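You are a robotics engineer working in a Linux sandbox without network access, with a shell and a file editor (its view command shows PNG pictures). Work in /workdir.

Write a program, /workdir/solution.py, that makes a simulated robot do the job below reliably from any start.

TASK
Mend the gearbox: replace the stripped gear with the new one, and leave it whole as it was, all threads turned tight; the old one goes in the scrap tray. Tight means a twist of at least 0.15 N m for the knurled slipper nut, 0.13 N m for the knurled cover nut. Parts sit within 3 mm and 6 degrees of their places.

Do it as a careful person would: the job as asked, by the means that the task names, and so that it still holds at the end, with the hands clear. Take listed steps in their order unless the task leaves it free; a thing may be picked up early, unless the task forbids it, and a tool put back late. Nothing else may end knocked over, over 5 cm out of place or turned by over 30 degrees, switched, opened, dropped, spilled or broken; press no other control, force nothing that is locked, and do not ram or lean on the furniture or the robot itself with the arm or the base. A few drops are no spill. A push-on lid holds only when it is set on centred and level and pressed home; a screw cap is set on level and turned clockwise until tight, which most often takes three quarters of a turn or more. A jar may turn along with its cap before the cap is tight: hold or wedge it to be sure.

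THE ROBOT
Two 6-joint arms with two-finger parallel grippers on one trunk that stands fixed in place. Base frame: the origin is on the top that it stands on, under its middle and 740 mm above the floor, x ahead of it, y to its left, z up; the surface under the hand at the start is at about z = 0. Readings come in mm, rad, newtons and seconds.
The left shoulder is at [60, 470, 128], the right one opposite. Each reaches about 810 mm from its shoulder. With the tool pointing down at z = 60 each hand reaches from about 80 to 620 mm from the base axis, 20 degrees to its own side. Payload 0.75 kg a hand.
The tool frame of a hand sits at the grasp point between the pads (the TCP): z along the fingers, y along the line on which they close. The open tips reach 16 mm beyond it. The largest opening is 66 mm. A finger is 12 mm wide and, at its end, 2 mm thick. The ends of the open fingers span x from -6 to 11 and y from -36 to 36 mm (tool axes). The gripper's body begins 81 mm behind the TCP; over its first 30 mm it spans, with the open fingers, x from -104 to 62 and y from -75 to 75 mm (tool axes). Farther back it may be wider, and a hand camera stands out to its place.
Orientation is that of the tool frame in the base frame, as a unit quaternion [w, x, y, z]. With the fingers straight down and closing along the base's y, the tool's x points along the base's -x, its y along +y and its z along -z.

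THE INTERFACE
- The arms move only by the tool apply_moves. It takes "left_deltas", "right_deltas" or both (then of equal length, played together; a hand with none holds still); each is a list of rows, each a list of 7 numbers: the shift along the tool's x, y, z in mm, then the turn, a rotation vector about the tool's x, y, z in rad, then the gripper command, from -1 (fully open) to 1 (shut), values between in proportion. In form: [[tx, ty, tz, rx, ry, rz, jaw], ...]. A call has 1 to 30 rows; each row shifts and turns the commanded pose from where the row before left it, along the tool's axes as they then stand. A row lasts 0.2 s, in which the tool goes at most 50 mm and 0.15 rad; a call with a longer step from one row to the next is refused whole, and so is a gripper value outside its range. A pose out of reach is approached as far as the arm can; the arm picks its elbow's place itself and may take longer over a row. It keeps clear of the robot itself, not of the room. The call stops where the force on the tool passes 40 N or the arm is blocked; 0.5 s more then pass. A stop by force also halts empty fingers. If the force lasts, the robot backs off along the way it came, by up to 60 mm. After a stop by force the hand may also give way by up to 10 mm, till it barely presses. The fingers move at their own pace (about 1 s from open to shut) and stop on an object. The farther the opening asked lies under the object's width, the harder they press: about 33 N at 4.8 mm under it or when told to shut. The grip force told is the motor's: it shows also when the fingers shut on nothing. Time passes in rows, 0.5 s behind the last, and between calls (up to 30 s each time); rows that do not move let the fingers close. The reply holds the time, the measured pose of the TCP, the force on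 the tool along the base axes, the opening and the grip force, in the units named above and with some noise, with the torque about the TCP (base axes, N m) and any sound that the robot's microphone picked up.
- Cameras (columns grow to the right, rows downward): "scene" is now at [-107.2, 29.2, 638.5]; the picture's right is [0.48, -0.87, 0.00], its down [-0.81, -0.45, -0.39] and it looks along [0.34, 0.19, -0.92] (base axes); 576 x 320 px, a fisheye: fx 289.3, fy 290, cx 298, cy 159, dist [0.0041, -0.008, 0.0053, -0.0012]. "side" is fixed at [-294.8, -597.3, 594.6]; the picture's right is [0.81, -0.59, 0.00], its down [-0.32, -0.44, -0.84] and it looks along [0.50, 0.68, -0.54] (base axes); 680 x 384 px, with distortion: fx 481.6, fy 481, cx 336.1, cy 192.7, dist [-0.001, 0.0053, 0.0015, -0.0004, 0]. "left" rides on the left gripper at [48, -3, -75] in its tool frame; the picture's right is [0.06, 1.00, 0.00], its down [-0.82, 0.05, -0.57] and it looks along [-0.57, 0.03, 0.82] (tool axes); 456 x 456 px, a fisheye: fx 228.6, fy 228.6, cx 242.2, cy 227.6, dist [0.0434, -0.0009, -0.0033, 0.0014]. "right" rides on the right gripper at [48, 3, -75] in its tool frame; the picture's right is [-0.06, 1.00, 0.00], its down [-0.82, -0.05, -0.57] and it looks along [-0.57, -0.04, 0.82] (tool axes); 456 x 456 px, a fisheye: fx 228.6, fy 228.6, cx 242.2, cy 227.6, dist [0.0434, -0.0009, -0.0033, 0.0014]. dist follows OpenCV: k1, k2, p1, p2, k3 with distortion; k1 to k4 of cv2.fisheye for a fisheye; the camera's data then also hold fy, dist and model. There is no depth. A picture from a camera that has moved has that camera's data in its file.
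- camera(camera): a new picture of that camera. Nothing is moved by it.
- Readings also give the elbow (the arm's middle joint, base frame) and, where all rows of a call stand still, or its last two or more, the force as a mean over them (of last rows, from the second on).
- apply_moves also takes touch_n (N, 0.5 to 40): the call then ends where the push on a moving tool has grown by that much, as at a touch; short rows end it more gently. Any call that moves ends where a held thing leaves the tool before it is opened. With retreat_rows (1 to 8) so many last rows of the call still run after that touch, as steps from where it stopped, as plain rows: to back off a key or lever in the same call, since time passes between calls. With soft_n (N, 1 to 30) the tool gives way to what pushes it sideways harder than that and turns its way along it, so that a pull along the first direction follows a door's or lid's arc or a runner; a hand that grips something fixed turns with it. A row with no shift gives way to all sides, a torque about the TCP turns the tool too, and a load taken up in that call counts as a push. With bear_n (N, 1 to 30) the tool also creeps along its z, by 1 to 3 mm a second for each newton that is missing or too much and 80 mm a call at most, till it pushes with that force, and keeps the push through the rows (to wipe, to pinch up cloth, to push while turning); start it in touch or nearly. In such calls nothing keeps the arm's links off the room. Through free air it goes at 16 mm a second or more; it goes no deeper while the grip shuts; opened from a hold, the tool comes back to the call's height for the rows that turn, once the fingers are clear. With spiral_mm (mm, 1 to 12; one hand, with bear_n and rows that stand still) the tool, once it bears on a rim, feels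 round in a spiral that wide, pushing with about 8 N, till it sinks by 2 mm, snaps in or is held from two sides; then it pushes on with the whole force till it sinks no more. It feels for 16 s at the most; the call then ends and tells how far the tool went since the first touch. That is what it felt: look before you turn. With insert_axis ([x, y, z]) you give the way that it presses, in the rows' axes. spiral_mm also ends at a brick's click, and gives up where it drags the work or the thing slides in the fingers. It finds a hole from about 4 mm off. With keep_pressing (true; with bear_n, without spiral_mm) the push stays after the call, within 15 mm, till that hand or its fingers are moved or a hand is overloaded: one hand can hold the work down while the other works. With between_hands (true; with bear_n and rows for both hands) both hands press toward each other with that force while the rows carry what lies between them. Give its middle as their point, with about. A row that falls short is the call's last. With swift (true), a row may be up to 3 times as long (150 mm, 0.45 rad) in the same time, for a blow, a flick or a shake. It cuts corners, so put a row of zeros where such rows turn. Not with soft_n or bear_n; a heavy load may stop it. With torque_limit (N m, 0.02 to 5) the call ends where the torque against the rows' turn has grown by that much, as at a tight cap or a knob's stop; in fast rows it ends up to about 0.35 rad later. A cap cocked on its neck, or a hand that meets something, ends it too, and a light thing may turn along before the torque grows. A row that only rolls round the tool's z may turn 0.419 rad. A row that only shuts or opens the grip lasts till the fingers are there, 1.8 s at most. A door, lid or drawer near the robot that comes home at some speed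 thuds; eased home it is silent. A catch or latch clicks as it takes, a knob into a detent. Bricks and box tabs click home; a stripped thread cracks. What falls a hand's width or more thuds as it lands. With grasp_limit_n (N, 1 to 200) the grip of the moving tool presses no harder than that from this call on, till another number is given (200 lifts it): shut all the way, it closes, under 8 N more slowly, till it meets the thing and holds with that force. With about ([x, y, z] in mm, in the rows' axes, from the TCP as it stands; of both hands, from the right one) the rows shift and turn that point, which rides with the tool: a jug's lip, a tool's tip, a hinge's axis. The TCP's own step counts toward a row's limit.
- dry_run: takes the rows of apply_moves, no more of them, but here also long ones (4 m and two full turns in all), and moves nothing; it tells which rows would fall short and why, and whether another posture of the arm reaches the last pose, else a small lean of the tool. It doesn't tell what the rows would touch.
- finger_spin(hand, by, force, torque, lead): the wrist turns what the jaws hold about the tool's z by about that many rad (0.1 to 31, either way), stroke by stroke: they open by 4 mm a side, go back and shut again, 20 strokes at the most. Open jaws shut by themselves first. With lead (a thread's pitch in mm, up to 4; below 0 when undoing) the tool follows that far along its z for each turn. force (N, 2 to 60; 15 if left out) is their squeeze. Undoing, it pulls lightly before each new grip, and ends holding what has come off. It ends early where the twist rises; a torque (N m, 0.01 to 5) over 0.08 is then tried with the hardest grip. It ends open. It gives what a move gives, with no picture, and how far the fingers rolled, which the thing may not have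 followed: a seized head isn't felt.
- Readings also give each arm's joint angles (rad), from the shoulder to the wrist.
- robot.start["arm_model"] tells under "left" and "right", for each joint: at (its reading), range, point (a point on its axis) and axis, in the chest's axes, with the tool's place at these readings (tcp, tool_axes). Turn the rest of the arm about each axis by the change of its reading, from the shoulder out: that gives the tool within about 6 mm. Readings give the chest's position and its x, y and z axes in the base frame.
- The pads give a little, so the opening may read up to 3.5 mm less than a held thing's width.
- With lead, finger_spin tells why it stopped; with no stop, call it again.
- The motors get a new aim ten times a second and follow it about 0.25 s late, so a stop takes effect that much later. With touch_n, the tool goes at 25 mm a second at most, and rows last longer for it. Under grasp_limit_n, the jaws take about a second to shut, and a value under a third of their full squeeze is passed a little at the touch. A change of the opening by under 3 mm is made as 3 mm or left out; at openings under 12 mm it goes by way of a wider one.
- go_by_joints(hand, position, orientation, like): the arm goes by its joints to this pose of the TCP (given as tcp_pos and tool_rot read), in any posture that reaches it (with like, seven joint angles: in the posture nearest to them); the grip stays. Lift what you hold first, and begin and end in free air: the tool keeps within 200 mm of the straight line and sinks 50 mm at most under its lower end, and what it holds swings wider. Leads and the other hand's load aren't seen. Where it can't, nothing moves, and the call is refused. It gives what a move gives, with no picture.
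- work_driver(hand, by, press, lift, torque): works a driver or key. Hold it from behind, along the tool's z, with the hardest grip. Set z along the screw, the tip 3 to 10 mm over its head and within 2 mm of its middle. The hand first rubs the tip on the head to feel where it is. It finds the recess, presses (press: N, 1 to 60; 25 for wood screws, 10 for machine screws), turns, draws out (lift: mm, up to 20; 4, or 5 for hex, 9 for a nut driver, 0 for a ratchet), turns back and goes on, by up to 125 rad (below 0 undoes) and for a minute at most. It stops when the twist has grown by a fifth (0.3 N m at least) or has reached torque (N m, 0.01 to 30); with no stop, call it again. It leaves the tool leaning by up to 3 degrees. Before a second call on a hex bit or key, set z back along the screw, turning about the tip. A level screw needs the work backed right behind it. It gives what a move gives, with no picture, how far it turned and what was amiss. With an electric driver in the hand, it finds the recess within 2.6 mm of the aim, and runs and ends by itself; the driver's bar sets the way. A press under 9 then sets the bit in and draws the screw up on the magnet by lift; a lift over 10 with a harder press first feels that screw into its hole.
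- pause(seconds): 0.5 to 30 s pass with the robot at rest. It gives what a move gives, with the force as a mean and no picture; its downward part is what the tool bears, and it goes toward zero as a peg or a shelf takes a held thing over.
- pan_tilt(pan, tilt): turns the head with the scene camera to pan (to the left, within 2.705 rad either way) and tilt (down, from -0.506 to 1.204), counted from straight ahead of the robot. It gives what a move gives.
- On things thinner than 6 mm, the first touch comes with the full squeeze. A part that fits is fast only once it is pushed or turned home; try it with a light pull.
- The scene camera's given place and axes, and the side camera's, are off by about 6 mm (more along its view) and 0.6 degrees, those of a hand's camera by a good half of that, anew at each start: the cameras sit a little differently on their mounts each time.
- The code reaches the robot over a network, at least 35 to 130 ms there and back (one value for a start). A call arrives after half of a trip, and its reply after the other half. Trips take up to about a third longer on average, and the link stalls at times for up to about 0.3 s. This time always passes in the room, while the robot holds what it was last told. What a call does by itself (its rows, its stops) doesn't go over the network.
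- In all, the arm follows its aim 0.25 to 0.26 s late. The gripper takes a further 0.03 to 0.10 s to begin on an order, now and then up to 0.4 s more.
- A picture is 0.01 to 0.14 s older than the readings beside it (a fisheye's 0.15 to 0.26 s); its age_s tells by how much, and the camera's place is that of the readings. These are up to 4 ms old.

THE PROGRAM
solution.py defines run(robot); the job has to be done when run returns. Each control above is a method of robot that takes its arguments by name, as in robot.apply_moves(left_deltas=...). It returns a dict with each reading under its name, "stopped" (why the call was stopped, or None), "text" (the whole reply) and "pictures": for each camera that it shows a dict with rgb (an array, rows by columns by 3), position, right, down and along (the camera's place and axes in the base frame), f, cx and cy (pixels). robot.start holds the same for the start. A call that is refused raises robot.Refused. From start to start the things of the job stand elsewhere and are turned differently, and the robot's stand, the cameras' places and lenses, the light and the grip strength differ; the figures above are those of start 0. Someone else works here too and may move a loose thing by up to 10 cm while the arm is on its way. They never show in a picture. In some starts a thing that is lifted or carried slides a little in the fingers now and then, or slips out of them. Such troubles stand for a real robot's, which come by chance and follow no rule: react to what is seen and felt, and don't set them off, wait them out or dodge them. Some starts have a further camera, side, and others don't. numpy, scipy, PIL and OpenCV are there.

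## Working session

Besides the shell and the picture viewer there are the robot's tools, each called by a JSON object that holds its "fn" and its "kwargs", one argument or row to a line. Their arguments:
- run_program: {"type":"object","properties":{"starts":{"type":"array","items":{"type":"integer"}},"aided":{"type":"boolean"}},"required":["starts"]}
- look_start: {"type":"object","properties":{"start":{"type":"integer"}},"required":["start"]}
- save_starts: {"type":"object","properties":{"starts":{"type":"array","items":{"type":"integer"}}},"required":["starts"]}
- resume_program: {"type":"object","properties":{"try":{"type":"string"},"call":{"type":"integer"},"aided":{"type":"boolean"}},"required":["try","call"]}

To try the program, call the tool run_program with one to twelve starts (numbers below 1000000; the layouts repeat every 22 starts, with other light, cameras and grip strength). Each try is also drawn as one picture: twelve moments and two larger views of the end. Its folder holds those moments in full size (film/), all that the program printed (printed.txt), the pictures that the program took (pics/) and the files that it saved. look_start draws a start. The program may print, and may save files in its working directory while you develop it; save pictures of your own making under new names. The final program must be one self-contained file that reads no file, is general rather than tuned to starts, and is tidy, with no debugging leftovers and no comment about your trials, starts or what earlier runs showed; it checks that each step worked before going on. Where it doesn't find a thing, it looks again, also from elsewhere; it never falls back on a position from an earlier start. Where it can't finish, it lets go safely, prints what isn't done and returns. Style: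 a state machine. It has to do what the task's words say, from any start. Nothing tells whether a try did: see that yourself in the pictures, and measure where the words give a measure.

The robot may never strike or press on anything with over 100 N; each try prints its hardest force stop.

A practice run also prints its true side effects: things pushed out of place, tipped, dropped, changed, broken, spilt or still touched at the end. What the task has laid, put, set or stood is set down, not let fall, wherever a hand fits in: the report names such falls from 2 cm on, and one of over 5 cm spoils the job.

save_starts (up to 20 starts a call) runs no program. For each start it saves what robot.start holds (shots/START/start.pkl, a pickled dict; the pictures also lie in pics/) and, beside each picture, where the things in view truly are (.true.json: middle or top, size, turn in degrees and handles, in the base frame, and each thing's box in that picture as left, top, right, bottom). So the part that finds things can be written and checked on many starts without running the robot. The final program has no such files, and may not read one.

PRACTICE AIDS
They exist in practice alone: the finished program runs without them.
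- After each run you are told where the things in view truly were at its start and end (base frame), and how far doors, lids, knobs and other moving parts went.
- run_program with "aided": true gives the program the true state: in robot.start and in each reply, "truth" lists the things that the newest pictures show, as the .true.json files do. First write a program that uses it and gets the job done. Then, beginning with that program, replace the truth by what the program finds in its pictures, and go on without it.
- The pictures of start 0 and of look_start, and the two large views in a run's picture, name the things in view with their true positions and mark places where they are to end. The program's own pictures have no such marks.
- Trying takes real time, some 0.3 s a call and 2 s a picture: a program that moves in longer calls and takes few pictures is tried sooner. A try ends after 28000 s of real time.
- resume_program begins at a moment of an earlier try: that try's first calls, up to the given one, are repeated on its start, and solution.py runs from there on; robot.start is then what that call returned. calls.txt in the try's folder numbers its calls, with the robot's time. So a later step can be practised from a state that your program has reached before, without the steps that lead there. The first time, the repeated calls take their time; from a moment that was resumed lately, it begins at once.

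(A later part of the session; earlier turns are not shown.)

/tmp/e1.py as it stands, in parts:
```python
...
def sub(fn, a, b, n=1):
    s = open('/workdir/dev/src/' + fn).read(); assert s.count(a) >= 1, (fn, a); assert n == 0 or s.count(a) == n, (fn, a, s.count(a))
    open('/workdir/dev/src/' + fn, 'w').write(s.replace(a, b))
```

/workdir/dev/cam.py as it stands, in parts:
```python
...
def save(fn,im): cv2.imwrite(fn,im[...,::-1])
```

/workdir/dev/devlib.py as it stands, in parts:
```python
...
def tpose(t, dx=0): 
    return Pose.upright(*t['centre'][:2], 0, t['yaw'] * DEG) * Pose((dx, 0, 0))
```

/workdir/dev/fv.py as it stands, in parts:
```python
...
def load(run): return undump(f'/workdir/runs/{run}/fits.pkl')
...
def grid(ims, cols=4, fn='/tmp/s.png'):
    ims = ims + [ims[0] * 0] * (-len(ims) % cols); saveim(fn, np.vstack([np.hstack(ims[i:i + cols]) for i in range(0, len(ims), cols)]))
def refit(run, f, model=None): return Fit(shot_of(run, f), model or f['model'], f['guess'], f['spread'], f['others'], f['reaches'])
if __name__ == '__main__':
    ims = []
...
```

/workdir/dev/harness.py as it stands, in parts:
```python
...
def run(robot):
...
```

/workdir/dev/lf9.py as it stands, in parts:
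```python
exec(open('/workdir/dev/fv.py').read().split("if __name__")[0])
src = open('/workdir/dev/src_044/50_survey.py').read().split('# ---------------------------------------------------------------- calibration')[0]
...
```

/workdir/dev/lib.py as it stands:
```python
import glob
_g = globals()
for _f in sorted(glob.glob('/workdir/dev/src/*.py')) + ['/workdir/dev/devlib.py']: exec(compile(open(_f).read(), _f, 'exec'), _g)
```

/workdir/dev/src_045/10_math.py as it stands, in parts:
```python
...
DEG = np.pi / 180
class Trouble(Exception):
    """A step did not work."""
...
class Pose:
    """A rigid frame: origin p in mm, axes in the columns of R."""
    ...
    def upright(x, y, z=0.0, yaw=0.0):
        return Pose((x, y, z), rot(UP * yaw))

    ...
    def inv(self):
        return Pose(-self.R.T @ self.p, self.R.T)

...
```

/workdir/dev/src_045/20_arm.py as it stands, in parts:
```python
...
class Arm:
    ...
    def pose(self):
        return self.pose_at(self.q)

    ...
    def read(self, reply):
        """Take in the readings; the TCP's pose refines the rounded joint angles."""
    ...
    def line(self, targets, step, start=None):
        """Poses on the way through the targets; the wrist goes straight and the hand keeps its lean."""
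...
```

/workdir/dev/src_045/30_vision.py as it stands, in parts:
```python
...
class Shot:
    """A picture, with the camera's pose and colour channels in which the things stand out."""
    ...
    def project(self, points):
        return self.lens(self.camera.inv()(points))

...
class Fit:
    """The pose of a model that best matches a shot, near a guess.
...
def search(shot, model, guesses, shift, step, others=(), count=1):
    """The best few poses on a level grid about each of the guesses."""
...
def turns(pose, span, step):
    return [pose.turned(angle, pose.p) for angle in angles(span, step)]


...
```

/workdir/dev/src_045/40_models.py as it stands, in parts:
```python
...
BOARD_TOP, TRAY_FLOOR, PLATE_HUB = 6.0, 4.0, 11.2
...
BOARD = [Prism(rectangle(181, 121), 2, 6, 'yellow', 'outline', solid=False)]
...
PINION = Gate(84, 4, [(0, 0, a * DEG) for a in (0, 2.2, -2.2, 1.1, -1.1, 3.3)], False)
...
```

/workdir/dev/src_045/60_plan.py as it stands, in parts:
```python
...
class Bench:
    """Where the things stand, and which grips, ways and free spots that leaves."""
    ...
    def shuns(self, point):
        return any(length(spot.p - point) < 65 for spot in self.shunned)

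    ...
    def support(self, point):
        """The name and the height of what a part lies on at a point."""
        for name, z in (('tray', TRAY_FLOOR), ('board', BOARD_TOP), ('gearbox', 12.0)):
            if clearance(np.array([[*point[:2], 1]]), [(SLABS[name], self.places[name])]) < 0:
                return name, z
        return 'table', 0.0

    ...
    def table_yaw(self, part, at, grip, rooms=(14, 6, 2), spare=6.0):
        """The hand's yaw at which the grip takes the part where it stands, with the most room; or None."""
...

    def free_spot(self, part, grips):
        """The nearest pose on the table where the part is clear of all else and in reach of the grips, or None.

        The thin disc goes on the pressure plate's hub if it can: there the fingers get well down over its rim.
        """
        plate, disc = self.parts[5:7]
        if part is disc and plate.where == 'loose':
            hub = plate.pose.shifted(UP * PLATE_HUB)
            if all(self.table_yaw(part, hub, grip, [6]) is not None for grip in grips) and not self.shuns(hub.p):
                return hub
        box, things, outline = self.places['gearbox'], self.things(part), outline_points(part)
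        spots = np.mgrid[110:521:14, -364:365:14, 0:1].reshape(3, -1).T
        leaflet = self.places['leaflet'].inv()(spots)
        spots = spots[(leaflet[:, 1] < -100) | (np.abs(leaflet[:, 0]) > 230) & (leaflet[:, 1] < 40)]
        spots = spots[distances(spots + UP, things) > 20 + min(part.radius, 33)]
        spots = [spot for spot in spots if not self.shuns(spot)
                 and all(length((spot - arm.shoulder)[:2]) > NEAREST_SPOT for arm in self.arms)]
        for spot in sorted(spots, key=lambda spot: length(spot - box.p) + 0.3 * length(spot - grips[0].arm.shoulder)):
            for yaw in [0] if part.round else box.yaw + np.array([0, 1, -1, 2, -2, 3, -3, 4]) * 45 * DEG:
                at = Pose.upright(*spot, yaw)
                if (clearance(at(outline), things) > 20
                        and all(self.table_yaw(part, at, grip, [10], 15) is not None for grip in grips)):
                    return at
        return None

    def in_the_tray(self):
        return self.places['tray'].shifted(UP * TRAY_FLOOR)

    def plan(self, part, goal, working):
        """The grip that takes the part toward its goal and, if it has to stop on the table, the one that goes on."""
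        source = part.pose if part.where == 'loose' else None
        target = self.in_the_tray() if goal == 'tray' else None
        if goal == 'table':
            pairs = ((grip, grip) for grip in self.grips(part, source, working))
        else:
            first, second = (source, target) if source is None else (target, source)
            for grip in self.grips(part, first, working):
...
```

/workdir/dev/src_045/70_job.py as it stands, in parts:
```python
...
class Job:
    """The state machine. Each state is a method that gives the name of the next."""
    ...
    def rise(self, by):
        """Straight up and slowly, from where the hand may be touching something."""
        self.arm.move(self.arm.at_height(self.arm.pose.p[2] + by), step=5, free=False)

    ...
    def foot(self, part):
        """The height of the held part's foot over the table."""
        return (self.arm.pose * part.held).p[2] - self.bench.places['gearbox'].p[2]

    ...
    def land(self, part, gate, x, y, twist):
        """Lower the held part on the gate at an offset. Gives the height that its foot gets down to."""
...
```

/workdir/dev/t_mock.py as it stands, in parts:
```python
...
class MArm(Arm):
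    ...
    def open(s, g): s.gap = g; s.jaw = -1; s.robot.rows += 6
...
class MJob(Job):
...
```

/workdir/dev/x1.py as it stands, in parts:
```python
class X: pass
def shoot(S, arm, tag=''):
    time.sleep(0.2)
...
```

View /workdir/runs/045_start215/film.png

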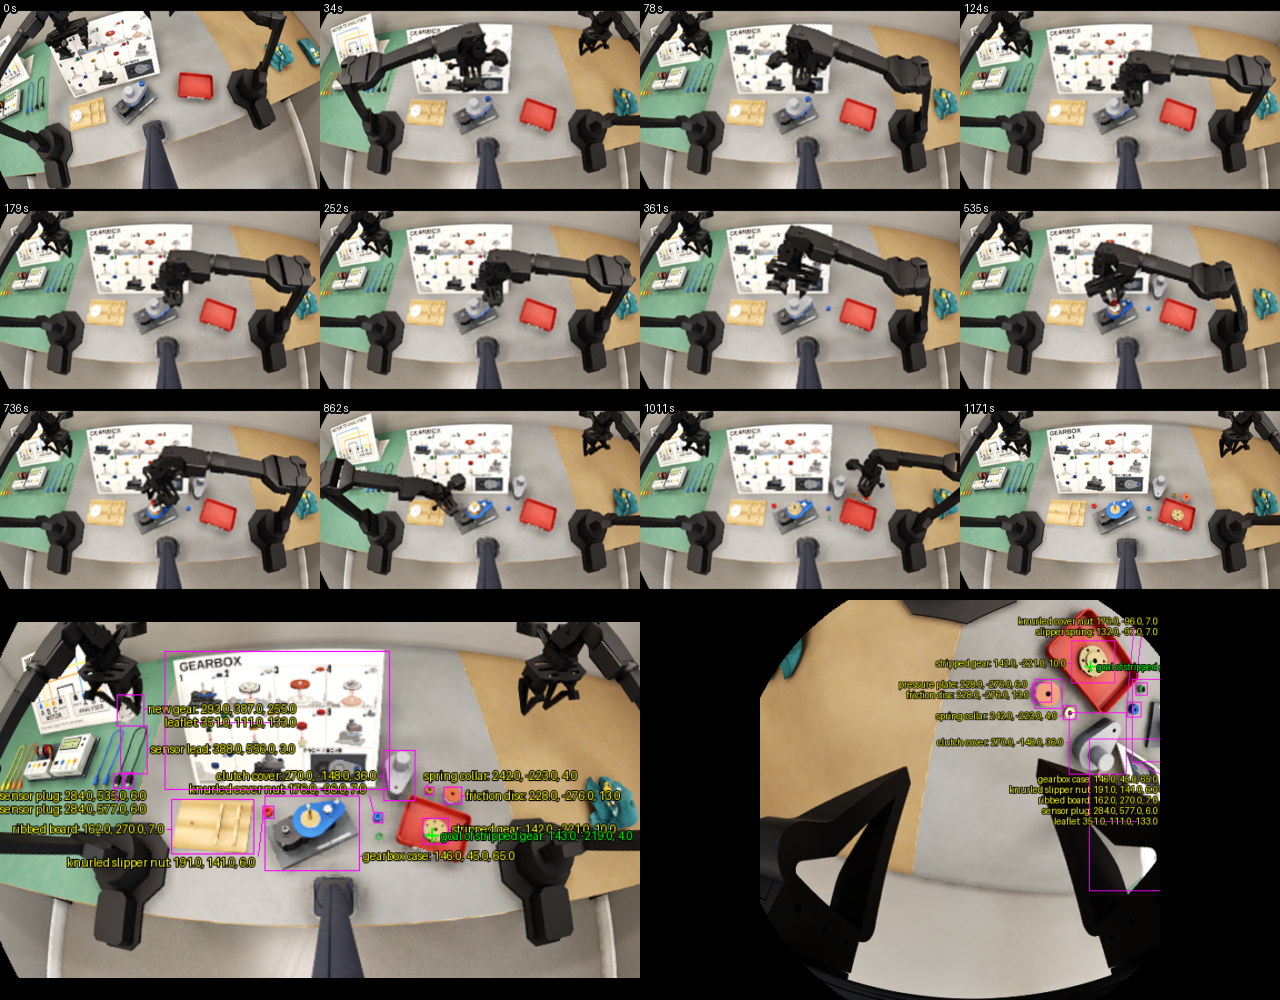

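```bash
cd /workdir/dev; sed -n 44,138p src/40_models.py; ls /workdir/runs/045_start215 /workdir/runs/045_start215/film; grep -n camera /workdir/runs/045_start215/calls.txt | tail -7; sed -n 520,562p /workdir/runs/045_start215/calls.txt | awk '{printf "%s:%s ", $1, $2}'; cat t_mock.py | head -80
python - <<'EOF'
from PIL import Image
d='/workdir/runs/045_start215/pics/'
ims=[Image.open(d+f'{n}_left.png').convert('RGB') for n in (585,587,593,595,597)]
W=Image.new('RGB',(456*3,456*2))
for i,im in enumerate(ims): W.paste(im,(456*(i%3),456*(i//3)))
W.save('/tmp/s.png')
EOF
```

```text
# A gate is where a part that is lowered may land on something instead of slipping over it: the height of its
# foot there, how far it must sink to be through, the offsets (x, y, twist) at which to try, and whether the part
# is still loose of the shaft there.
Gate = namedtuple('Gate', 'z sink offsets loose')
SHIFTS = [(0, 0, 0)] * 2 + [(r * np.cos(a), r * np.sin(a), 0) for r, count in ((1.4, 6), (2.5, 8))
                            for a in np.arange(count) * 2 * np.pi / count]
SHAFT_TIP = Gate(131, 4, SHIFTS, True)
PINION = Gate(84, 4, [(0, 0, a * DEG) for a in (0, 2.2, -2.2, 1.1, -1.1, 3.3)], False)
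UNDER_KNOB = Gate(101, 4, SHIFTS, True)
STUD_HOLE = Gate(82, 4, [(x / 2, 0, y / STUD_X) for x, y, _ in SHIFTS], True)


class Part:
    """A part that comes off the gearbox: what it is, and what we know of where it is.

    Heights count from its foot. The fingers are `width` apart on it and cover `pinch`, from and to a height.
    `face` is the height of the rims that locate it best, `seat` that of its foot in the gearbox, and `ledge`
    that of a flange under the open fingers. They open by `play` more than its width.
    """

    def __init__(self, name, model, width, pinch, face, seat, tint, x=0.0, gates=(SHAFT_TIP,), thread=None,
                 ledge=0.0, play=14):
        self.name, self.model, self.width, self.pinch, self.face = name, model, width, pinch, face
        self.opening = min(WIDEST, width + play)
        self.seat, self.tint, self.x, self.gates, self.thread, self.ledge = seat, tint, x, gates, thread, ledge
        self.radius = np.linalg.norm(model[0].points, axis=1).max()
        self.round = self.radius < 30
        self.where = 'mounted'      # or 'held', 'loose' or 'lost'
        self.rise = 0.0             # over its seat, while mounted
        self.pose = None            # while loose; while lost, where it was last
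        self.grip = self.held = None    # how the hand has it, and its pose from the fingertips
        self.onward = None          # the grip that takes it on, if it has to be laid down on its way
        self.tight = thread is not None
        self.askew = False          # it sits wrongly, so it has to be laid down and taken afresh

    @property
    def free_rise(self):
        return self.thread.pitch * self.thread.turns if self.thread else 0.0

    @property
    def clear(self):
        """The height of its foot at which it passes over the gearbox."""
        return 148.0 if self.x else 142.0

    def fills(self, gap):
        """Whether fingers that are this far apart can be holding the part."""
        return abs(gap - self.width) <= 3.5

    def grasp(self, at, yaw, lean):
        """The fingertips' pose on the part standing at a pose. A nut is taken on the wrist's own axis."""
        low, high = self.pinch
        middle = at.p + UP * ((low + high) / 2 + 5 * abs(np.sin(lean)))
        return Pose(middle, grip_axes(yaw, lean)) * Pose((TIP.p[0] if self.thread else 1.0, 0, (high - low) / 2))

    def carried(self, to, yaw):
        """The fingertips' pose that brings the held part to a pose; a round one keeps to the hand's yaw."""
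        if not self.round:
            yaw = to.yaw - (Pose(R=grip_axes(0, self.grip.lean)) * self.held).yaw
        axes = grip_axes(yaw, self.grip.lean)
        return Pose(to.p - axes @ self.held.p, axes)

    def shows_in(self, fit, share):
        """Whether the fit has found enough of the part's rims, and its colour inside them."""
        return fit.share > share and fit.good >= 10 and fit.has_tint(self.model[0].channel, self.tint)

    def levelled(self, pose):
        return Pose.upright(*(pose(UP * self.face) - UP * self.face), pose.yaw)


def make_parts():
    """The parts in the order in which they come off, and last the new gear."""
    def gear(name, radius, rough, tint):
        model = [Prism(circle(radius, count=40), 0, 7.5, 'any', 'top', rough=rough),
                 Prism(circle(15.7, count=24), 7.5, 11.8, 'any', 'far'), bore(3.95, 11.8, 'dark')]
        return Part(name, model, width=55, pinch=(-3.5, 7.5), face=11, seat=74, tint=tint, gates=(SHAFT_TIP, PINION))

    return [
        Part('cover nut', [Prism(circle(9.4, count=28), 3.2, 12.6, 'blue', 'outline', rough=0.15), bore(3, 13)],
             width=19, pinch=(3, 13), face=13, seat=99, tint=(38, 86, 177), x=STUD_X, play=10,
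             gates=[Gate(109, 2, SHIFTS, True)], thread=Thread(1.0, 6.0, 0.13)),
        Part('cover', COVER + [bore(2.95, 33, 'dark', STUD_X)],
             width=32.3, pinch=(52, 70), face=33, seat=66, tint=(160, 155, 152), gates=(UNDER_KNOB, STUD_HOLE)),
        Part('slipper nut', [Prism(circle(11, count=28), 3.2, 10.7, 'red', 'outline', rough=0.15), bore(4, 11)],
             width=21.8, pinch=(0, 11), face=11, seat=121, tint=(238, 34, 27), play=10,
             gates=[Gate(131, 1.3, SHIFTS, True)], thread=Thread(1.25, 5.8, 0.15)),
        Part('collar', [Prism(circle(10.2, count=28), 2.6, 6.2, 'yellow', 'outline'), bore(4.15, 7)],
             width=19, pinch=(-0.5, 7), face=7, seat=114, tint=(205, 148, 44)),
        Part('spring', [Prism(circle(6.75, count=32), 3.5, 12, 'green', 'outline', rough=0.4)],
             width=13.8, pinch=(2.5, 12), face=11.5, seat=101, tint=(45, 130, 50)),
        Part('pressure plate', [Prism(circle(19), 0, 3.1, 'any', 'top'),
                                Prism(circle(9.2, count=24), 3.1, PLATE_HUB, 'any', 'far'), bore(4.05, 11)],
             width=18.6, pinch=(3.1, 11), face=7, seat=90, tint=(180, 175, 175), ledge=3.1),
        Part('friction disc', [Prism(circle(20.35), 0.6, 3.8, 'red', 'outline'), bore(4.15, 4)],
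             width=39.5, pinch=(-3, 4), face=4, seat=86, tint=(205, 88, 54), play=8),
        gear('stripped gear', 26.6, 1.6, (200, 160, 100)), gear('new gear', 27.7, 1.0, (240, 235, 225))]
/workdir/runs/045_start215:
calls.txt
film
film.png
pics
printed.txt
solution.py

/workdir/runs/045_start215/film:
00_0s.png
01_34s.png
02_78s.png
03_124s.png
04_179s.png
05_252s.png
06_361s.png
07_535s.png
08_736s.png
09_862s.png
10_1011s.png
11_1171s.png
521:521 1032.6 s camera
528:528 1045.8 s camera
532:532 1056.1 s camera
534:534 1058.8 s camera
539:539 1067.1 s camera
541:541 1072.0 s camera
543:543 1073.9 s camera
520:1032.3 521:1032.6 522:1034.6 523:1037.5 524:1039.2 525:1041.0 526:1042.9 527:1045.5 528:1045.8 529:1050.2 530:1051.6 531:1055.8 532:1056.1 533:1058.5 534:1058.8 535:1060.7 536:1062.7 537:1064.4 538:1066.8 539:1067.1 540:1071.8 541:1072.0 542:1073.6 543:1073.9 544:1075.3 545:1076.7 546:1078.1 547:1079.5 548:1080.9 549:1082.3 550:1083.7 551:1085.5 552:1087.3 553:1089.1 554:1091.3 555:1093.5 556:1095.7 557:1097.1 558:1098.5 559:1099.9 560:1101.5 561:1103.3 562:1105.1 exec(open('lib.py').read())
import json, sys, traceback
class R:
    class Refused(Exception): pass
class MArm(Arm):
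    def follow(s, path, free=True, **o):
        q0 = s.q; s.q = np.array(path[-1]); s.robot.rows += len(path) + 6; J = s.robot.job; p = J.part
        for q in path:
            c = clearance(s.pose_at(q)(hand_points(s.gap)), [(LEAFLET, s.robot.places['leaflet']), (MAST, Pose())]); s.robot.near = min(s.robot.near, c)
        if o.get('torque_limit') and p.rise < 1: return False
        return True
    def press(s, d):
        J = s.robot.job; p = J.part; z = s.pose.p[2]
        if d > 0:
            if p.where != "held": d = min(d, z - p.ledge - (p.pose if p.where == "loose" else J.bench.mount(p)).p[2]); s.q = s.track([s.pose.shifted(-UP * d)], s.q)[0]; return d
            floor = p.seat + p.rise if length((s.pose.p - J.bench.mount(p).p)[:2]) < 20 else 11.2 if p.name[0] == 'f' and length((s.pose.p - J.parts[5].pose.p)[:2]) < 9 else J.bench.support(s.pose.p)[1]
            d = min(d, J.foot(p) - floor)
        elif p.rise < p.free_rise - .01: d = 0
        s.borne = 0
        s.q = s.track([s.pose.shifted(-UP * d)], s.q)[0]; s.robot.rows += 8; return d
    def centre(s, t, w): s.robot.rows += 10
    def open(s, g): s.gap = g; s.jaw = -1; s.robot.rows += 6
    def shut(s, f=0): s.gap = s.robot.job.part.width; s.jaw = 1; s.borne = 0; s.twist = .3; s.robot.rows += 6
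    def wring(s, a, c): yield from [.3] * 16
    def look(s): s.robot.pics += 1
Arm = MArm
class MS:
    def __init__(s, a, p, m): s.places = p
    def add(s, a, sh): return True
    def refine(s): return 0
Survey = MS; fit_fingers = lambda a, b: b
class MJob(Job):
    def overview(s): return dict(s.robot.places)
    def sight_gearbox(s, sh, p=None): pass
    def sight_tray(s, sh): pass
    def sight_loose(s, p, sh): s.arm.look()
    def sight_held(s, sh, p): pass
    def seen_rise(s, sh, p): return 0
    def find(s): s.part.where, s.part.pose = 'loose', s.robot.new; return 'decide'
    def take_hold(s, p, at, t): Job.take_hold(s, p, at, t); s.robot.out += f' {p.grip.arm.side[0]}{p.grip.lean / DEG:.0f}/{p.grip.yaw / DEG:.0f}' + (f'[{p.grip.span:.1f}]' if p.thread else '')
    def set_down(s):
        r = Job.set_down(s); s.robot.out += f'({s.part.pose.p[0]:.0f},{s.part.pose.p[1]:.0f})'; return r
    def finish(s): s.travel(s.arm.rest)
for i in (map(int, sys.argv[1:]) if sys.argv[1:] else range(22)):
    T = {t['name']: t for f in glob.glob(f'/workdir/shots/{i}/pics/*.true.json') for t in json.load(open(f))['things'] if 'centre' in t}
    r = R(); r.start = pickle.load(open(f'/workdir/shots/{i}/start.pkl', 'rb')); r.rows = r.pics = 0; r.near = 999; r.out = ''
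    r.places = dict(gearbox=tpose(T['gearbox case'], 3), board=tpose(T['ribbed board']), tray=tpose(T['scrap tray']), leaflet=tpose(T['leaflet'])); r.new = Pose([*T['new gear']['centre'][:2], 6])
    t0 = time.time(); r.job = J = MJob(r); J.run()
    print(i, r.out, f'| {r.rows * .2:.0f}s {r.pics}pics near {r.near:.0f} cpu {time.time() - t0:.0f}', flush=True)
```

View /tmp/s.png

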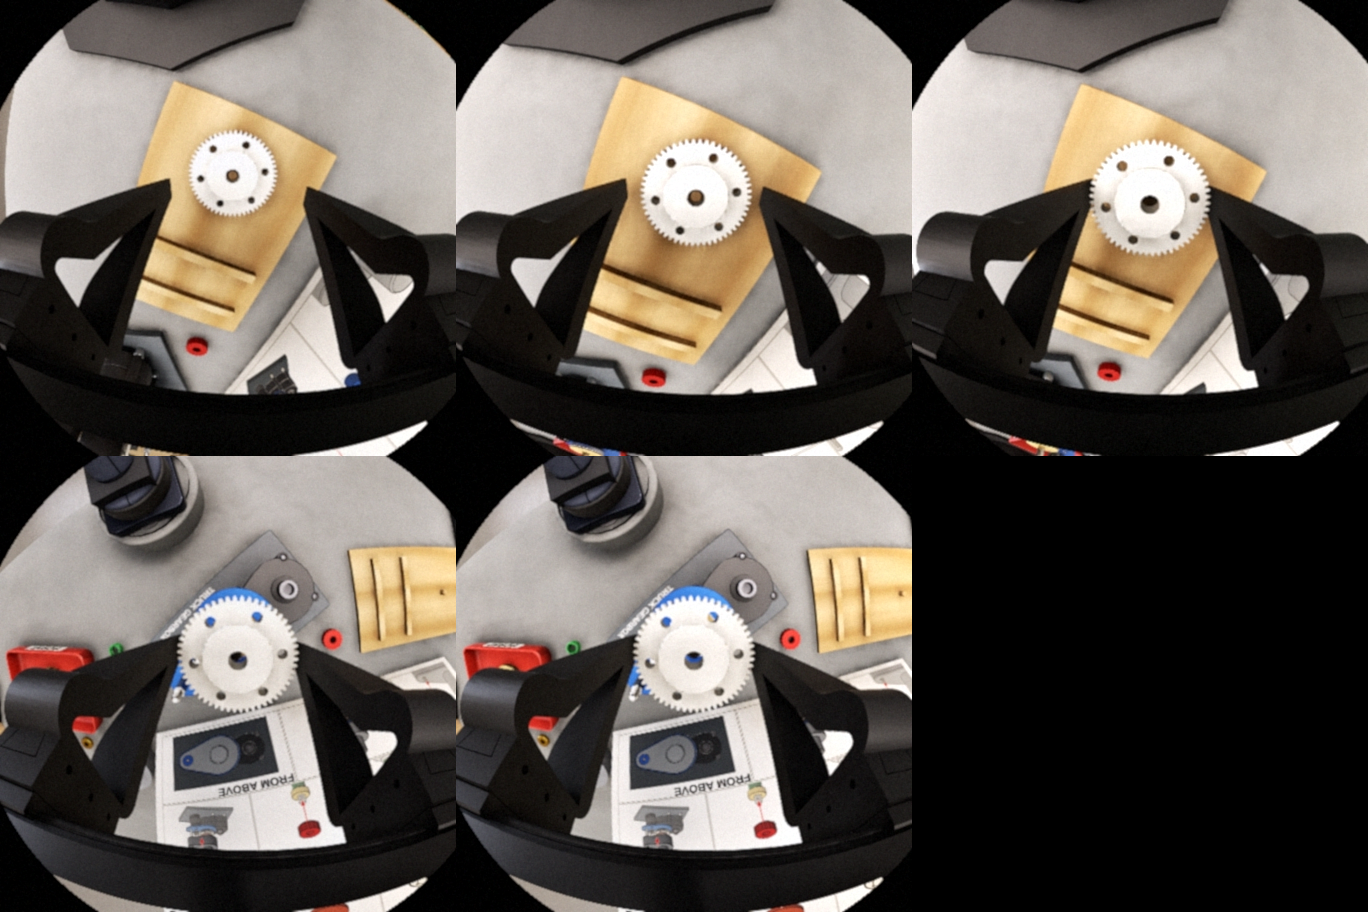

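```bash
cd /workdir/dev; grep -n "def turn" -A22 src/20_arm.py | head -60; grep -n "def centre" -A16 src/20_arm.py; grep -h -A7 "land new gear" /workdir/runs/043_start19[12]/log.txt | head -20; grep -n "land" devlib.py harness.py | head
cat > t_room.py <<'EOF'
src = open('t_mock.py').read()
head, loop = src.split('for i in (map')
exec(head)
import inspect
code = open('src/60_plan.py').read()
relaxed = code[code.index('    def free_spot'):code.index('    def in_the_tray')].replace('def free_spot', 'def tight_spot').replace('> 20 + min', '> 8 + min').replace('things) > 20', 'things) > 8').replace('[10], 15', '[4], 8').replace(':14,', ':7,')
exec('class X:\n' + relaxed); Bench.tight_spot = X.tight_spot
def put_on(s):
    p = s.part
    if s.bench.free_spot(p, [p.grip]) is None:
        t = s.bench.tight_spot(p, [p.grip]); print('   NO ROOM', p.name, p.grip.arm.side, 'tight', t and np.round(t.p), 'former', np.round(p.pose.p), flush=True)
    if p.name == 'collar': raise SystemError
    return Job.put_on(s)
MJob.put_on = put_on
exec('for i in (map' + loop.replace('J.run()', '\n    with suppress(SystemError): J.run()').replace('r.out, ', ''))
EOF
(OMP_NUM_THREADS=1 timeout 100 python t_room.py 17 0 2 4 6 8 10 12 14 > /tmp/a0.txt 2>&1 &  OMP_NUM_THREADS=1 timeout 100 python t_room.py 9 1 3 15 16 18 19 20 21 7 > /tmp/a1.txt 2>&1; wait); cat /tmp/a0.txt /tmp/a1.txt | cut -c1-150
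```

```text
74:    def turn_to(self, target):
75-        """The turn about the upright from the hand's pose to the target, by the way that the wrist allows."""
76-        at = self.pose
77-        return self.roll(target) + self.bearing(target(WRIST.p)) - self.roll(at) - self.bearing(at(WRIST.p))
78-
79-    def spare(self, pose):
80-        """How far inside the arm's reach the pose lies."""
81-        wrist = pose(WRIST.p)
82-        out = length((wrist - self.shoulder)[:2])
83-        base_turn = -self.sign * self.bearing(wrist) - self.offset[0]
84-        return min((BASE_TURN_LIMIT - base_turn) * out, WRIST_REACH - length(wrist - self.shoulder), out - 120)
85-
86-    def solve(self, pose, seed=None):
87-        """Joint readings that put the fingertips at the pose, or None if it is out of reach."""
88-        if self.spare(pose) < -15:
89-            return None
90-        if seed is None:
91-            q = np.array([-self.sign * self.bearing(pose(WRIST.p)), 0.3, 1.1, 0, 1.7, 0])
92-            tcp, axes, _ = self.chain(q)
93-            q[5] = rotvec(pose.R @ tcp.R.T) @ axes[5]
94-        else:
95-            q = seed + self.offset
96-        for _ in range(40):
--
243:    def turn(self, angle, centre, step, rise=0.0, bear=0.0, free=False, **options):
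244-        """Turn the hand about the upright through the centre, aiming lower by `bear`. Gives the angle made."""
245-        at = self.pose
246-        step = min(step, max(0.135, 7 / length((at(WRIST.p) - centre)[:2])))
247-        count = int(abs(angle) / step) + 1
248-        shares = np.arange(1, count + 1) / count
249-        poses = [at.turned(angle * share, centre).shifted(UP * (rise * share - bear)) for share in shares]
250-        self.stalled = not self.follow(self.track(poses, self.q), free, swift=step > 0.135, **options)
251-        return -self.turn_to(at)
252-
253-    def wring(self, angle, centre):
254-        """Turn clockwise about the upright through the centre in small steps. Yields the twist after each."""
255-        at = self.pose
256-        for q in self.track([at.turned(-turn, centre) for turn in np.arange(0.04, angle, 0.04)], self.q):
257-            self.send([q + self.friction(q)[0]])
258-            yield self.twist
259-
260-    def open(self, gap):
261-        self.jaw = float(np.clip(1 - 2 * gap / WIDEST, -1, 1))
262-        self.send([self.aim])
263-
264-    def shut(self, force=FULL_GRIP):
265-        self.jaw = 1.0
219:    def centre(self, target, within, tries=6):
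220-        """In free air, work off what is left of the way to the target, sparing the joints that stick most."""
221-        weight = 1 / np.array([within, within, 1.2, 0.02, 0.02, 0.02])
222-        for _ in range(tries):
223-            at, J = self.jacobian(self.q + self.offset)
224-            miss = at.step_to(target)
225-            if length(miss[:3]) > 11:
226-                raise Trouble(f'something is in the way of the {self.side} hand')
227-            if length(miss[:2]) < within and abs(miss[2]) < 1.2 and length(miss[3:]) < 0.02:
228-                return
229-            system, stick = J * weight[:, None], np.array([0.1, 0.35, 0.15, 0.1, 0.1, 0.1])
230-            gains = np.linalg.norm(system, axis=0)
231-            for _ in range(2):
232-                step = np.linalg.solve(system.T @ system + np.diag((stick * gains) ** 2), system.T @ (miss * weight))
233-                stick = np.where(np.abs(step) * gains < 0.4, 1e3, stick)
234-            self.follow([self.q + step], lead=0.75)
235-
   NO ROOM new gear left tight None former [164. 317.   6.]
17 | 969s 118pics near 15 cpu 45
0 | 887s 119pics near 17 cpu 7
2 | 942s 124pics near 20 cpu 4
4 | 805s 107pics near 18 cpu 6
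   NO ROOM new gear left tight [208. -49.   0.] former [183. 331.   6.]
6 | 945s 124pics near 18 cpu 18
8 | 1146s 139pics near 10 cpu 8
10 | 710s 99pics near 17 cpu 8
9 | 1318s 158pics near 11 cpu 5
1 | 719s 99pics near 20 cpu 6
3 | 831s 110pics near 9 cpu 5
15 | 823s 110pics near 13 cpu 6
16 | 795s 108pics near 22 cpu 5
   NO ROOM new gear left tight None former [182. 316.   6.]
18 | 803s 108pics near 16 cpu 10
19 | 858s 109pics near 19 cpu 6
20 | 834s 109pics near 15 cpu 5
21 | 722s 99pics near 20 cpu 7
7 | 952s 123pics near 41 cpu 6
```

```bash
cd /workdir/dev; cat > pg.py <<'EOF'
exec(open('/workdir/dev/fv.py').read().split("if __name__")[0])
ims = []
for n in (585, 593, 595, 597):
    base = f'/workdir/runs/045_start215/pics/{n}_left.png'
    j = json.load(open(base[:-4] + '.json')); j['rgb'] = np.array(Image.open(base).convert('RGB'))
    shot = Shot(j); g = Pose.upright(162, 270, 0, -92 * DEG)
    st = search(shot, BOARD, turns(g, 9, 1.5), 45, 3)[0]
    f = Fit(shot, BOARD, st, [6, 6, 12] + [4 * DEG] * 3, (), (8, 5, 3, 2)); print(f.good, f.count)
    P = np.mgrid[-70:70:.25, -100:100:.25].transpose(1, 2, 0)[..., ::-1]
    px = shot.project(f.pose(np.concatenate([P, np.full(P.shape[:2] + (1,), 6.0)], -1).reshape(-1, 3))).reshape(P.shape).astype(np.float32)
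    im = cv2.remap(shot.rgb, px[..., 0], px[..., 1], cv2.INTER_CUBIC)
    for x in range(-100, 100, 20): cv2.line(im, (4 * (x + 100), 0), (4 * (x + 100), 12), (255, 0, 0)); cv2.putText(im, str(x), (4 * (x + 100) + 2, 24), 0, .4, (255, 0, 0))
    ims.append(im); print('camera in board frame', np.round(f.pose.inv()(shot.camera.p)))
grid(ims, 2)
for i in range(22):
    T = {t['name']: t for f in glob.glob(f'/workdir/shots/{i}/pics/*.true.json') for t in json.load(open(f))['things'] if 'centre' in t}
    print(np.round(tpose(T['ribbed board']).inv()(np.array(T['new gear']['centre'], float))[:2]), end=' ')
print(T['ribbed board'], T['new gear'])
EOF
OMP_NUM_THREADS=1 python pg.py
```

```text
23 52
camera in board frame [-51.  -8. 149.]
23 52
camera in board frame [-78.  -8. 121.]
39 39
camera in board frame [217. -37. 243.]
38 38
camera in board frame [217. -36. 244.]
[-48.  -0.] [-49.  -0.] [-48.   0.] [-48.  -0.] [-48.  -0.] [-48.   0.] [-48.   0.] [-48.  -0.] [-48.   0.] [-48.  -1.] [-48.   0.] [-48.  -0.] [-48.   0.] [-48.  -1.] [-48.  -0.] [-48.  -0.] [-48.  -0.] [-48.   0.] [-48.   1.] [-48.  -0.] [-48.  -0.] [-48.  -0.] {'name': 'ribbed board', 'centre': [177.0, 267.0, 7.0], 'size': [180.0, 120.0, 14.0], 'yaw': -87.0, 'tilt': 0, 'foot_top_z': [0.0, 14.0], 'box': [309, -18, 469, 110]} {'name': 'new gear', 'centre': [174.0, 315.0, 12.0], 'size': [56.0, 56.0, 12.0], 'yaw': -87.0, 'tilt': 0, 'foot_top_z': [6.0, 18.0], 'box': [391, 22, 444, 79]}
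```

View /tmp/s.png

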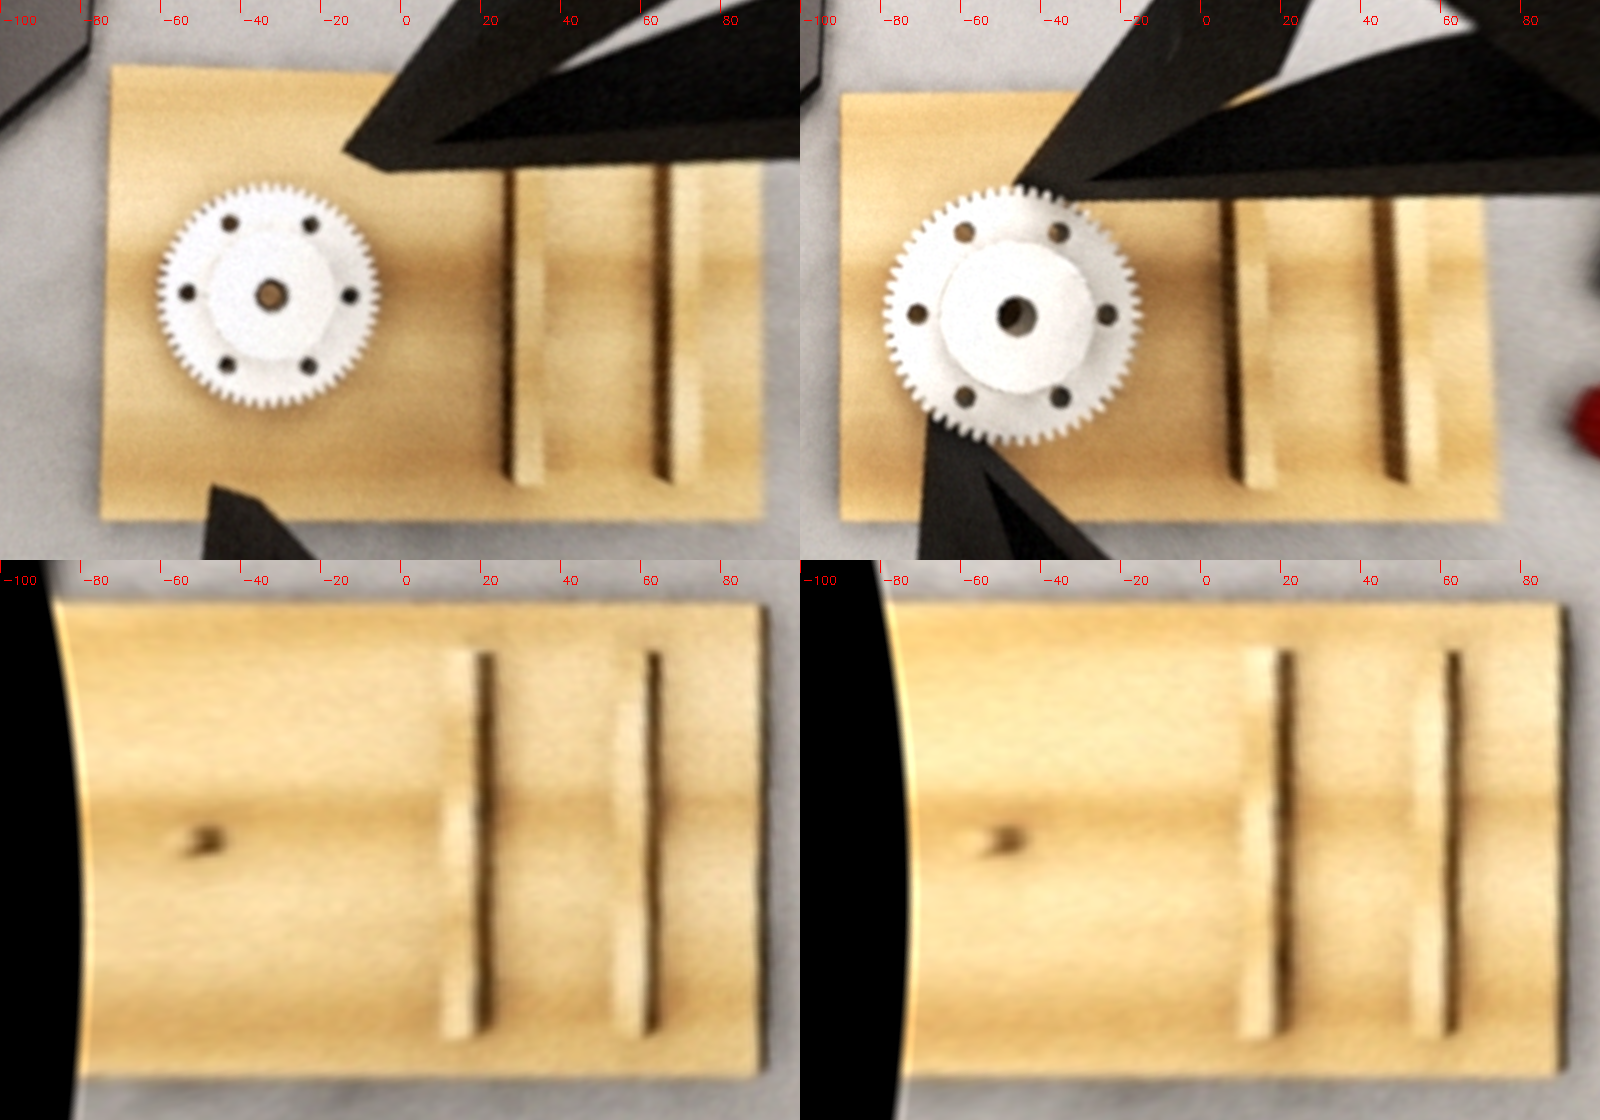

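```bash
cd /workdir/dev; (OMP_NUM_THREADS=1 timeout 120 python t_mock.py 17 6 18 7 11 8 9 2 > /tmp/m_old.txt 2>&1 &) ; sleep 3
cat > /tmp/e11.py <<'EOF'
exec(open('/tmp/e1.py').read().split("\nsub(")[0])
sub('40_models.py', "[(0, 0, a * DEG) for a in (0, 2.2, -2.2, 1.1, -1.1, 3.3)], False)", "[(0, 0, 0)] + [(0, 0, 1.3 * DEG)] * 9, False)")
sub('40_models.py', "# is still loose of the shaft there.\n", "# is still loose of the shaft there. Once it is on the shaft, each twist goes on from the one before.\n")
sub('60_plan.py', '''                    return at
        return None

    def in_the_tray''', '''                    return at
        return self.spot_on_board(part, grips)

    def spot_on_board(self, part, grips):
        """For a part that was taken from the board, a pose there between the peg and the ribs; or None."""
        if part.where == 'loose' or part.pose is None or self.support(part.pose.p)[0] != 'board':
            return None
        board = self.places['board']
        end = np.sign(board.inv()(part.pose.p)[0])
        spots = (board * Pose((26 * end, y, BOARD_TOP)) for y in (40, -40))
        return next((at for at in spots if not self.shuns(at.p)
                     and all(self.table_yaw(part, at, grip) is not None for grip in grips)), None)

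    def in_the_tray''')
EOF
python /tmp/e11.py
cat > t_room.py <<'EOF'
src = open('t_mock.py').read()
head, loop = src.split('for i in (map')
exec(head)
def pass_gate(s, p, gate):
    if gate is PINION:
        s.robot.n = getattr(s.robot, 'n', 0) + 1
        if s.robot.n <= 2:
            for o in gate.offsets: s.land(p, gate, *o); s.rise(gate.z + 4 - s.foot(p))
            p.askew = True; raise Trouble('it does not go on')
    return Job.pass_gate(s, p, gate)
MJob.pass_gate = pass_gate
exec('for i in (map' + loop)
EOF
OMP_NUM_THREADS=1 timeout 150 python t_room.py 17 6 18 7 11 8 9 2 > /tmp/a0.txt 2>&1; cat /tmp/m_old.txt | cut -c1-420; cat /tmp/a0.txt | cut -c1-420
```

```text
17 (166,-98) r12/45(278,-182)(264,364) l6/75(194,140) r12/45(222,-84) r12/45(236,-252) r12/45(236,-252) r12/45(141,-224) l9/60 r12/45 r12/45 r12/45 l6/75 l19/140[2.3] r12/45 r6/118[2.3] | 1535s 171pics near 15 cpu 55
6 (278,154) l3/90(362,364)(250,-14) l0/0(278,210) l0/0(278,252) l0/0(278,56) l0/0(278,56) r9/60(199,-212) l0/0 l0/0 l0/0 l0/0 l0/0 l0/203[5.4] l3/90 l9/169[1.2] | 1519s 182pics near 18 cpu 24
18 (222,-126) l3/90(250,98)(292,168) l3/45(278,224) l3/45(278,266) l3/45(292,336) l3/45(292,336) r6/45(165,-236) l3/45 l3/45 l3/45 l3/45 l3/45 l6/141[2.3] l3/90 r0/290[5.4] | 1260s 153pics near 16 cpu 9
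7 (390,70) r-6/-75(348,-196)(418,-182) r-6/0(460,-168) r-6/0(502,-140) r-6/0(488,-210) r-6/-15(488,-210) l24/-15(354,211) r-6/-15 r-6/-15 r-6/0 r-6/0 r-6/0 r-6/4[2.0] r-6/-75 l-12/-116[2.0] | 1521s 180pics near 41 cpu 9
11 (320,112) l-19/-105(264,154)(488,84) l-12/-120(334,210) r-12/0(362,-126) r-12/0(460,-70) r-12/0(460,-70) l9/30(420,199) r-12/0 r-12/0 r-12/0 r-12/0 l-12/-120 l-12/-76[1.8] l-19/-105 l0/32[5.4] | 1371s 162pics near 28 cpu 8
8 (236,-112) r9/90(278,-168)(278,-238) r6/90(320,-224) r6/90(236,-70) r6/90(236,-308) l-6/-45(194,140) r-9/-60(161,-203) l-6/-45 l-6/-45 r6/90 r6/90 r6/90 r12/152[2.0] r9/90 r9/124[1.1] | 1855s 209pics near 10 cpu 11
put on (new gear): it does not go on
put on (new gear): it does not go on
17 (166,-98) r12/45(278,-182)(264,364) l6/75(194,140) r12/45(222,-84) r12/45(236,-252) r12/45(236,-252) r12/45(141,-224) l9/60(203,294) l9/60(203,294) l9/60 r12/45 r12/45 r12/45 l6/75 l19/140[2.3] r12/45 r6/118[2.3] | 1773s 185pics near 15 cpu 56
put on (new gear): it does not go on
put on (new gear): it does not go on
6 (278,154) l3/90(362,364)(250,-14) l0/0(278,210) l0/0(278,252) l0/0(278,56) l0/0(278,56) r9/60(199,-212) l0/0(223,309) l0/0(223,309) l0/0 l0/0 l0/0 l0/0 l0/0 l0/203[5.4] l3/90 l9/169[1.2] | 1754s 196pics near 18 cpu 25
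put on (new gear): it does not go on
put on (new gear): it does not go on
18 (222,-126) l3/90(250,98)(292,168) l3/45(278,224) l3/45(278,266) l3/45(292,336) l3/45(292,336) r6/45(165,-236) l3/45(223,296) l3/45(223,296) l3/45 l3/45 l3/45 l3/45 l3/45 l6/141[2.3] l3/90 r0/290[5.4] | 1496s 167pics near 16 cpu 11
put on (new gear): it does not go on
put on (new gear): it does not go on
7 (390,70) r-6/-75(348,-196)(418,-182) r-6/0(460,-168) r-6/0(502,-140) r-6/0(488,-210) r-6/-15(488,-210) l24/-15(354,211) r-6/-15(488,-280) r-6/-15(488,-280) r-6/-15 r-6/-15 r-6/0 r-6/0 r-6/0 r-6/4[2.0] r-6/-75 l-12/-116[2.0] | 1755s 194pics near 41 cpu 11
put on (new gear): it does not go on
put on (new gear): it does not go on
11 (320,112) l-19/-105(264,154)(488,84) l-12/-120(334,210) r-12/0(362,-126) r-12/0(460,-70) r-12/0(460,-70) l9/30(420,199) r-12/0(320,-168) r-12/0(320,-168) r-12/0 r-12/0 r-12/0 r-12/0 l-12/-120 l-12/-76[1.8] l-19/-105 l0/32[5.4] | 1608s 176pics near 25 cpu 9
put on (new gear): it does not go on
set down (new gear): the left hand has no free way to [264. 126.  25.]
set down (new gear): the left hand has no free way to [264. 126.  25.]
set down (new gear): the left hand has no free way to [264. 126.  25.]
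set down (new gear): the left hand has no free way to [264. 126.  25.]
set down (new gear): the left hand has no free way to [264. 126.  25.]
the left hand has no free way to [264. 126.  25.]
the left hand has no free way to [290. 385. 250.]
Not done: the cover nut is not tight.
Not done: the cover is not in place.
Not done: the slipper nut is not tight.
Not done: the collar is not in place.
Not done: the spring is not in place.
Not done: the pressure plate is not in place.
Not done: the friction disc is not in place.
Not done: the new gear is not in place.
8 (236,-112) r9/90(278,-168)(278,-238) r6/90(320,-224) r6/90(236,-70) r6/90(236,-308) l-6/-45(194,140) r-9/-60(161,-203) l-6/-45 | 1085s 117pics near 7 cpu 10
put on (new gear): it does not go on
put on (new gear): it does not go on
9 (194,-70) r12/90(222,-196)(180,140) l-9/-45(222,126) l-9/-45(138,154) l-9/-45(236,0) l-9/-45(236,-0) r-15/-60(109,-202) l-9/-45(278,154) l-9/-45(278,154) l-9/-45 l-9/-45 l-9/-45 l-9/-45 l-9/-45 l12/173[1.5] r12/90 r19/111[0.8] | 2422s 258pics near 10 cpu 8
put on (new gear): it does not go on
put on (new gear): it does not go on
2 (236,-84) r3/90(362,-182)(152,126) l-3/-30(222,126) l-3/-30(180,154) l-3/-30(264,-28) l-3/-30(264,-28) r-3/-60(221,-237) l-3/-30(264,168) l-3/-30(264,168) l-3/-30 l-3/-30 l-3/-30 l-3/-30 l-3/-30 l3/200[2.5] r3/90 r9/153[1.6] | 1733s 196pics near 19 cpu 8
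```

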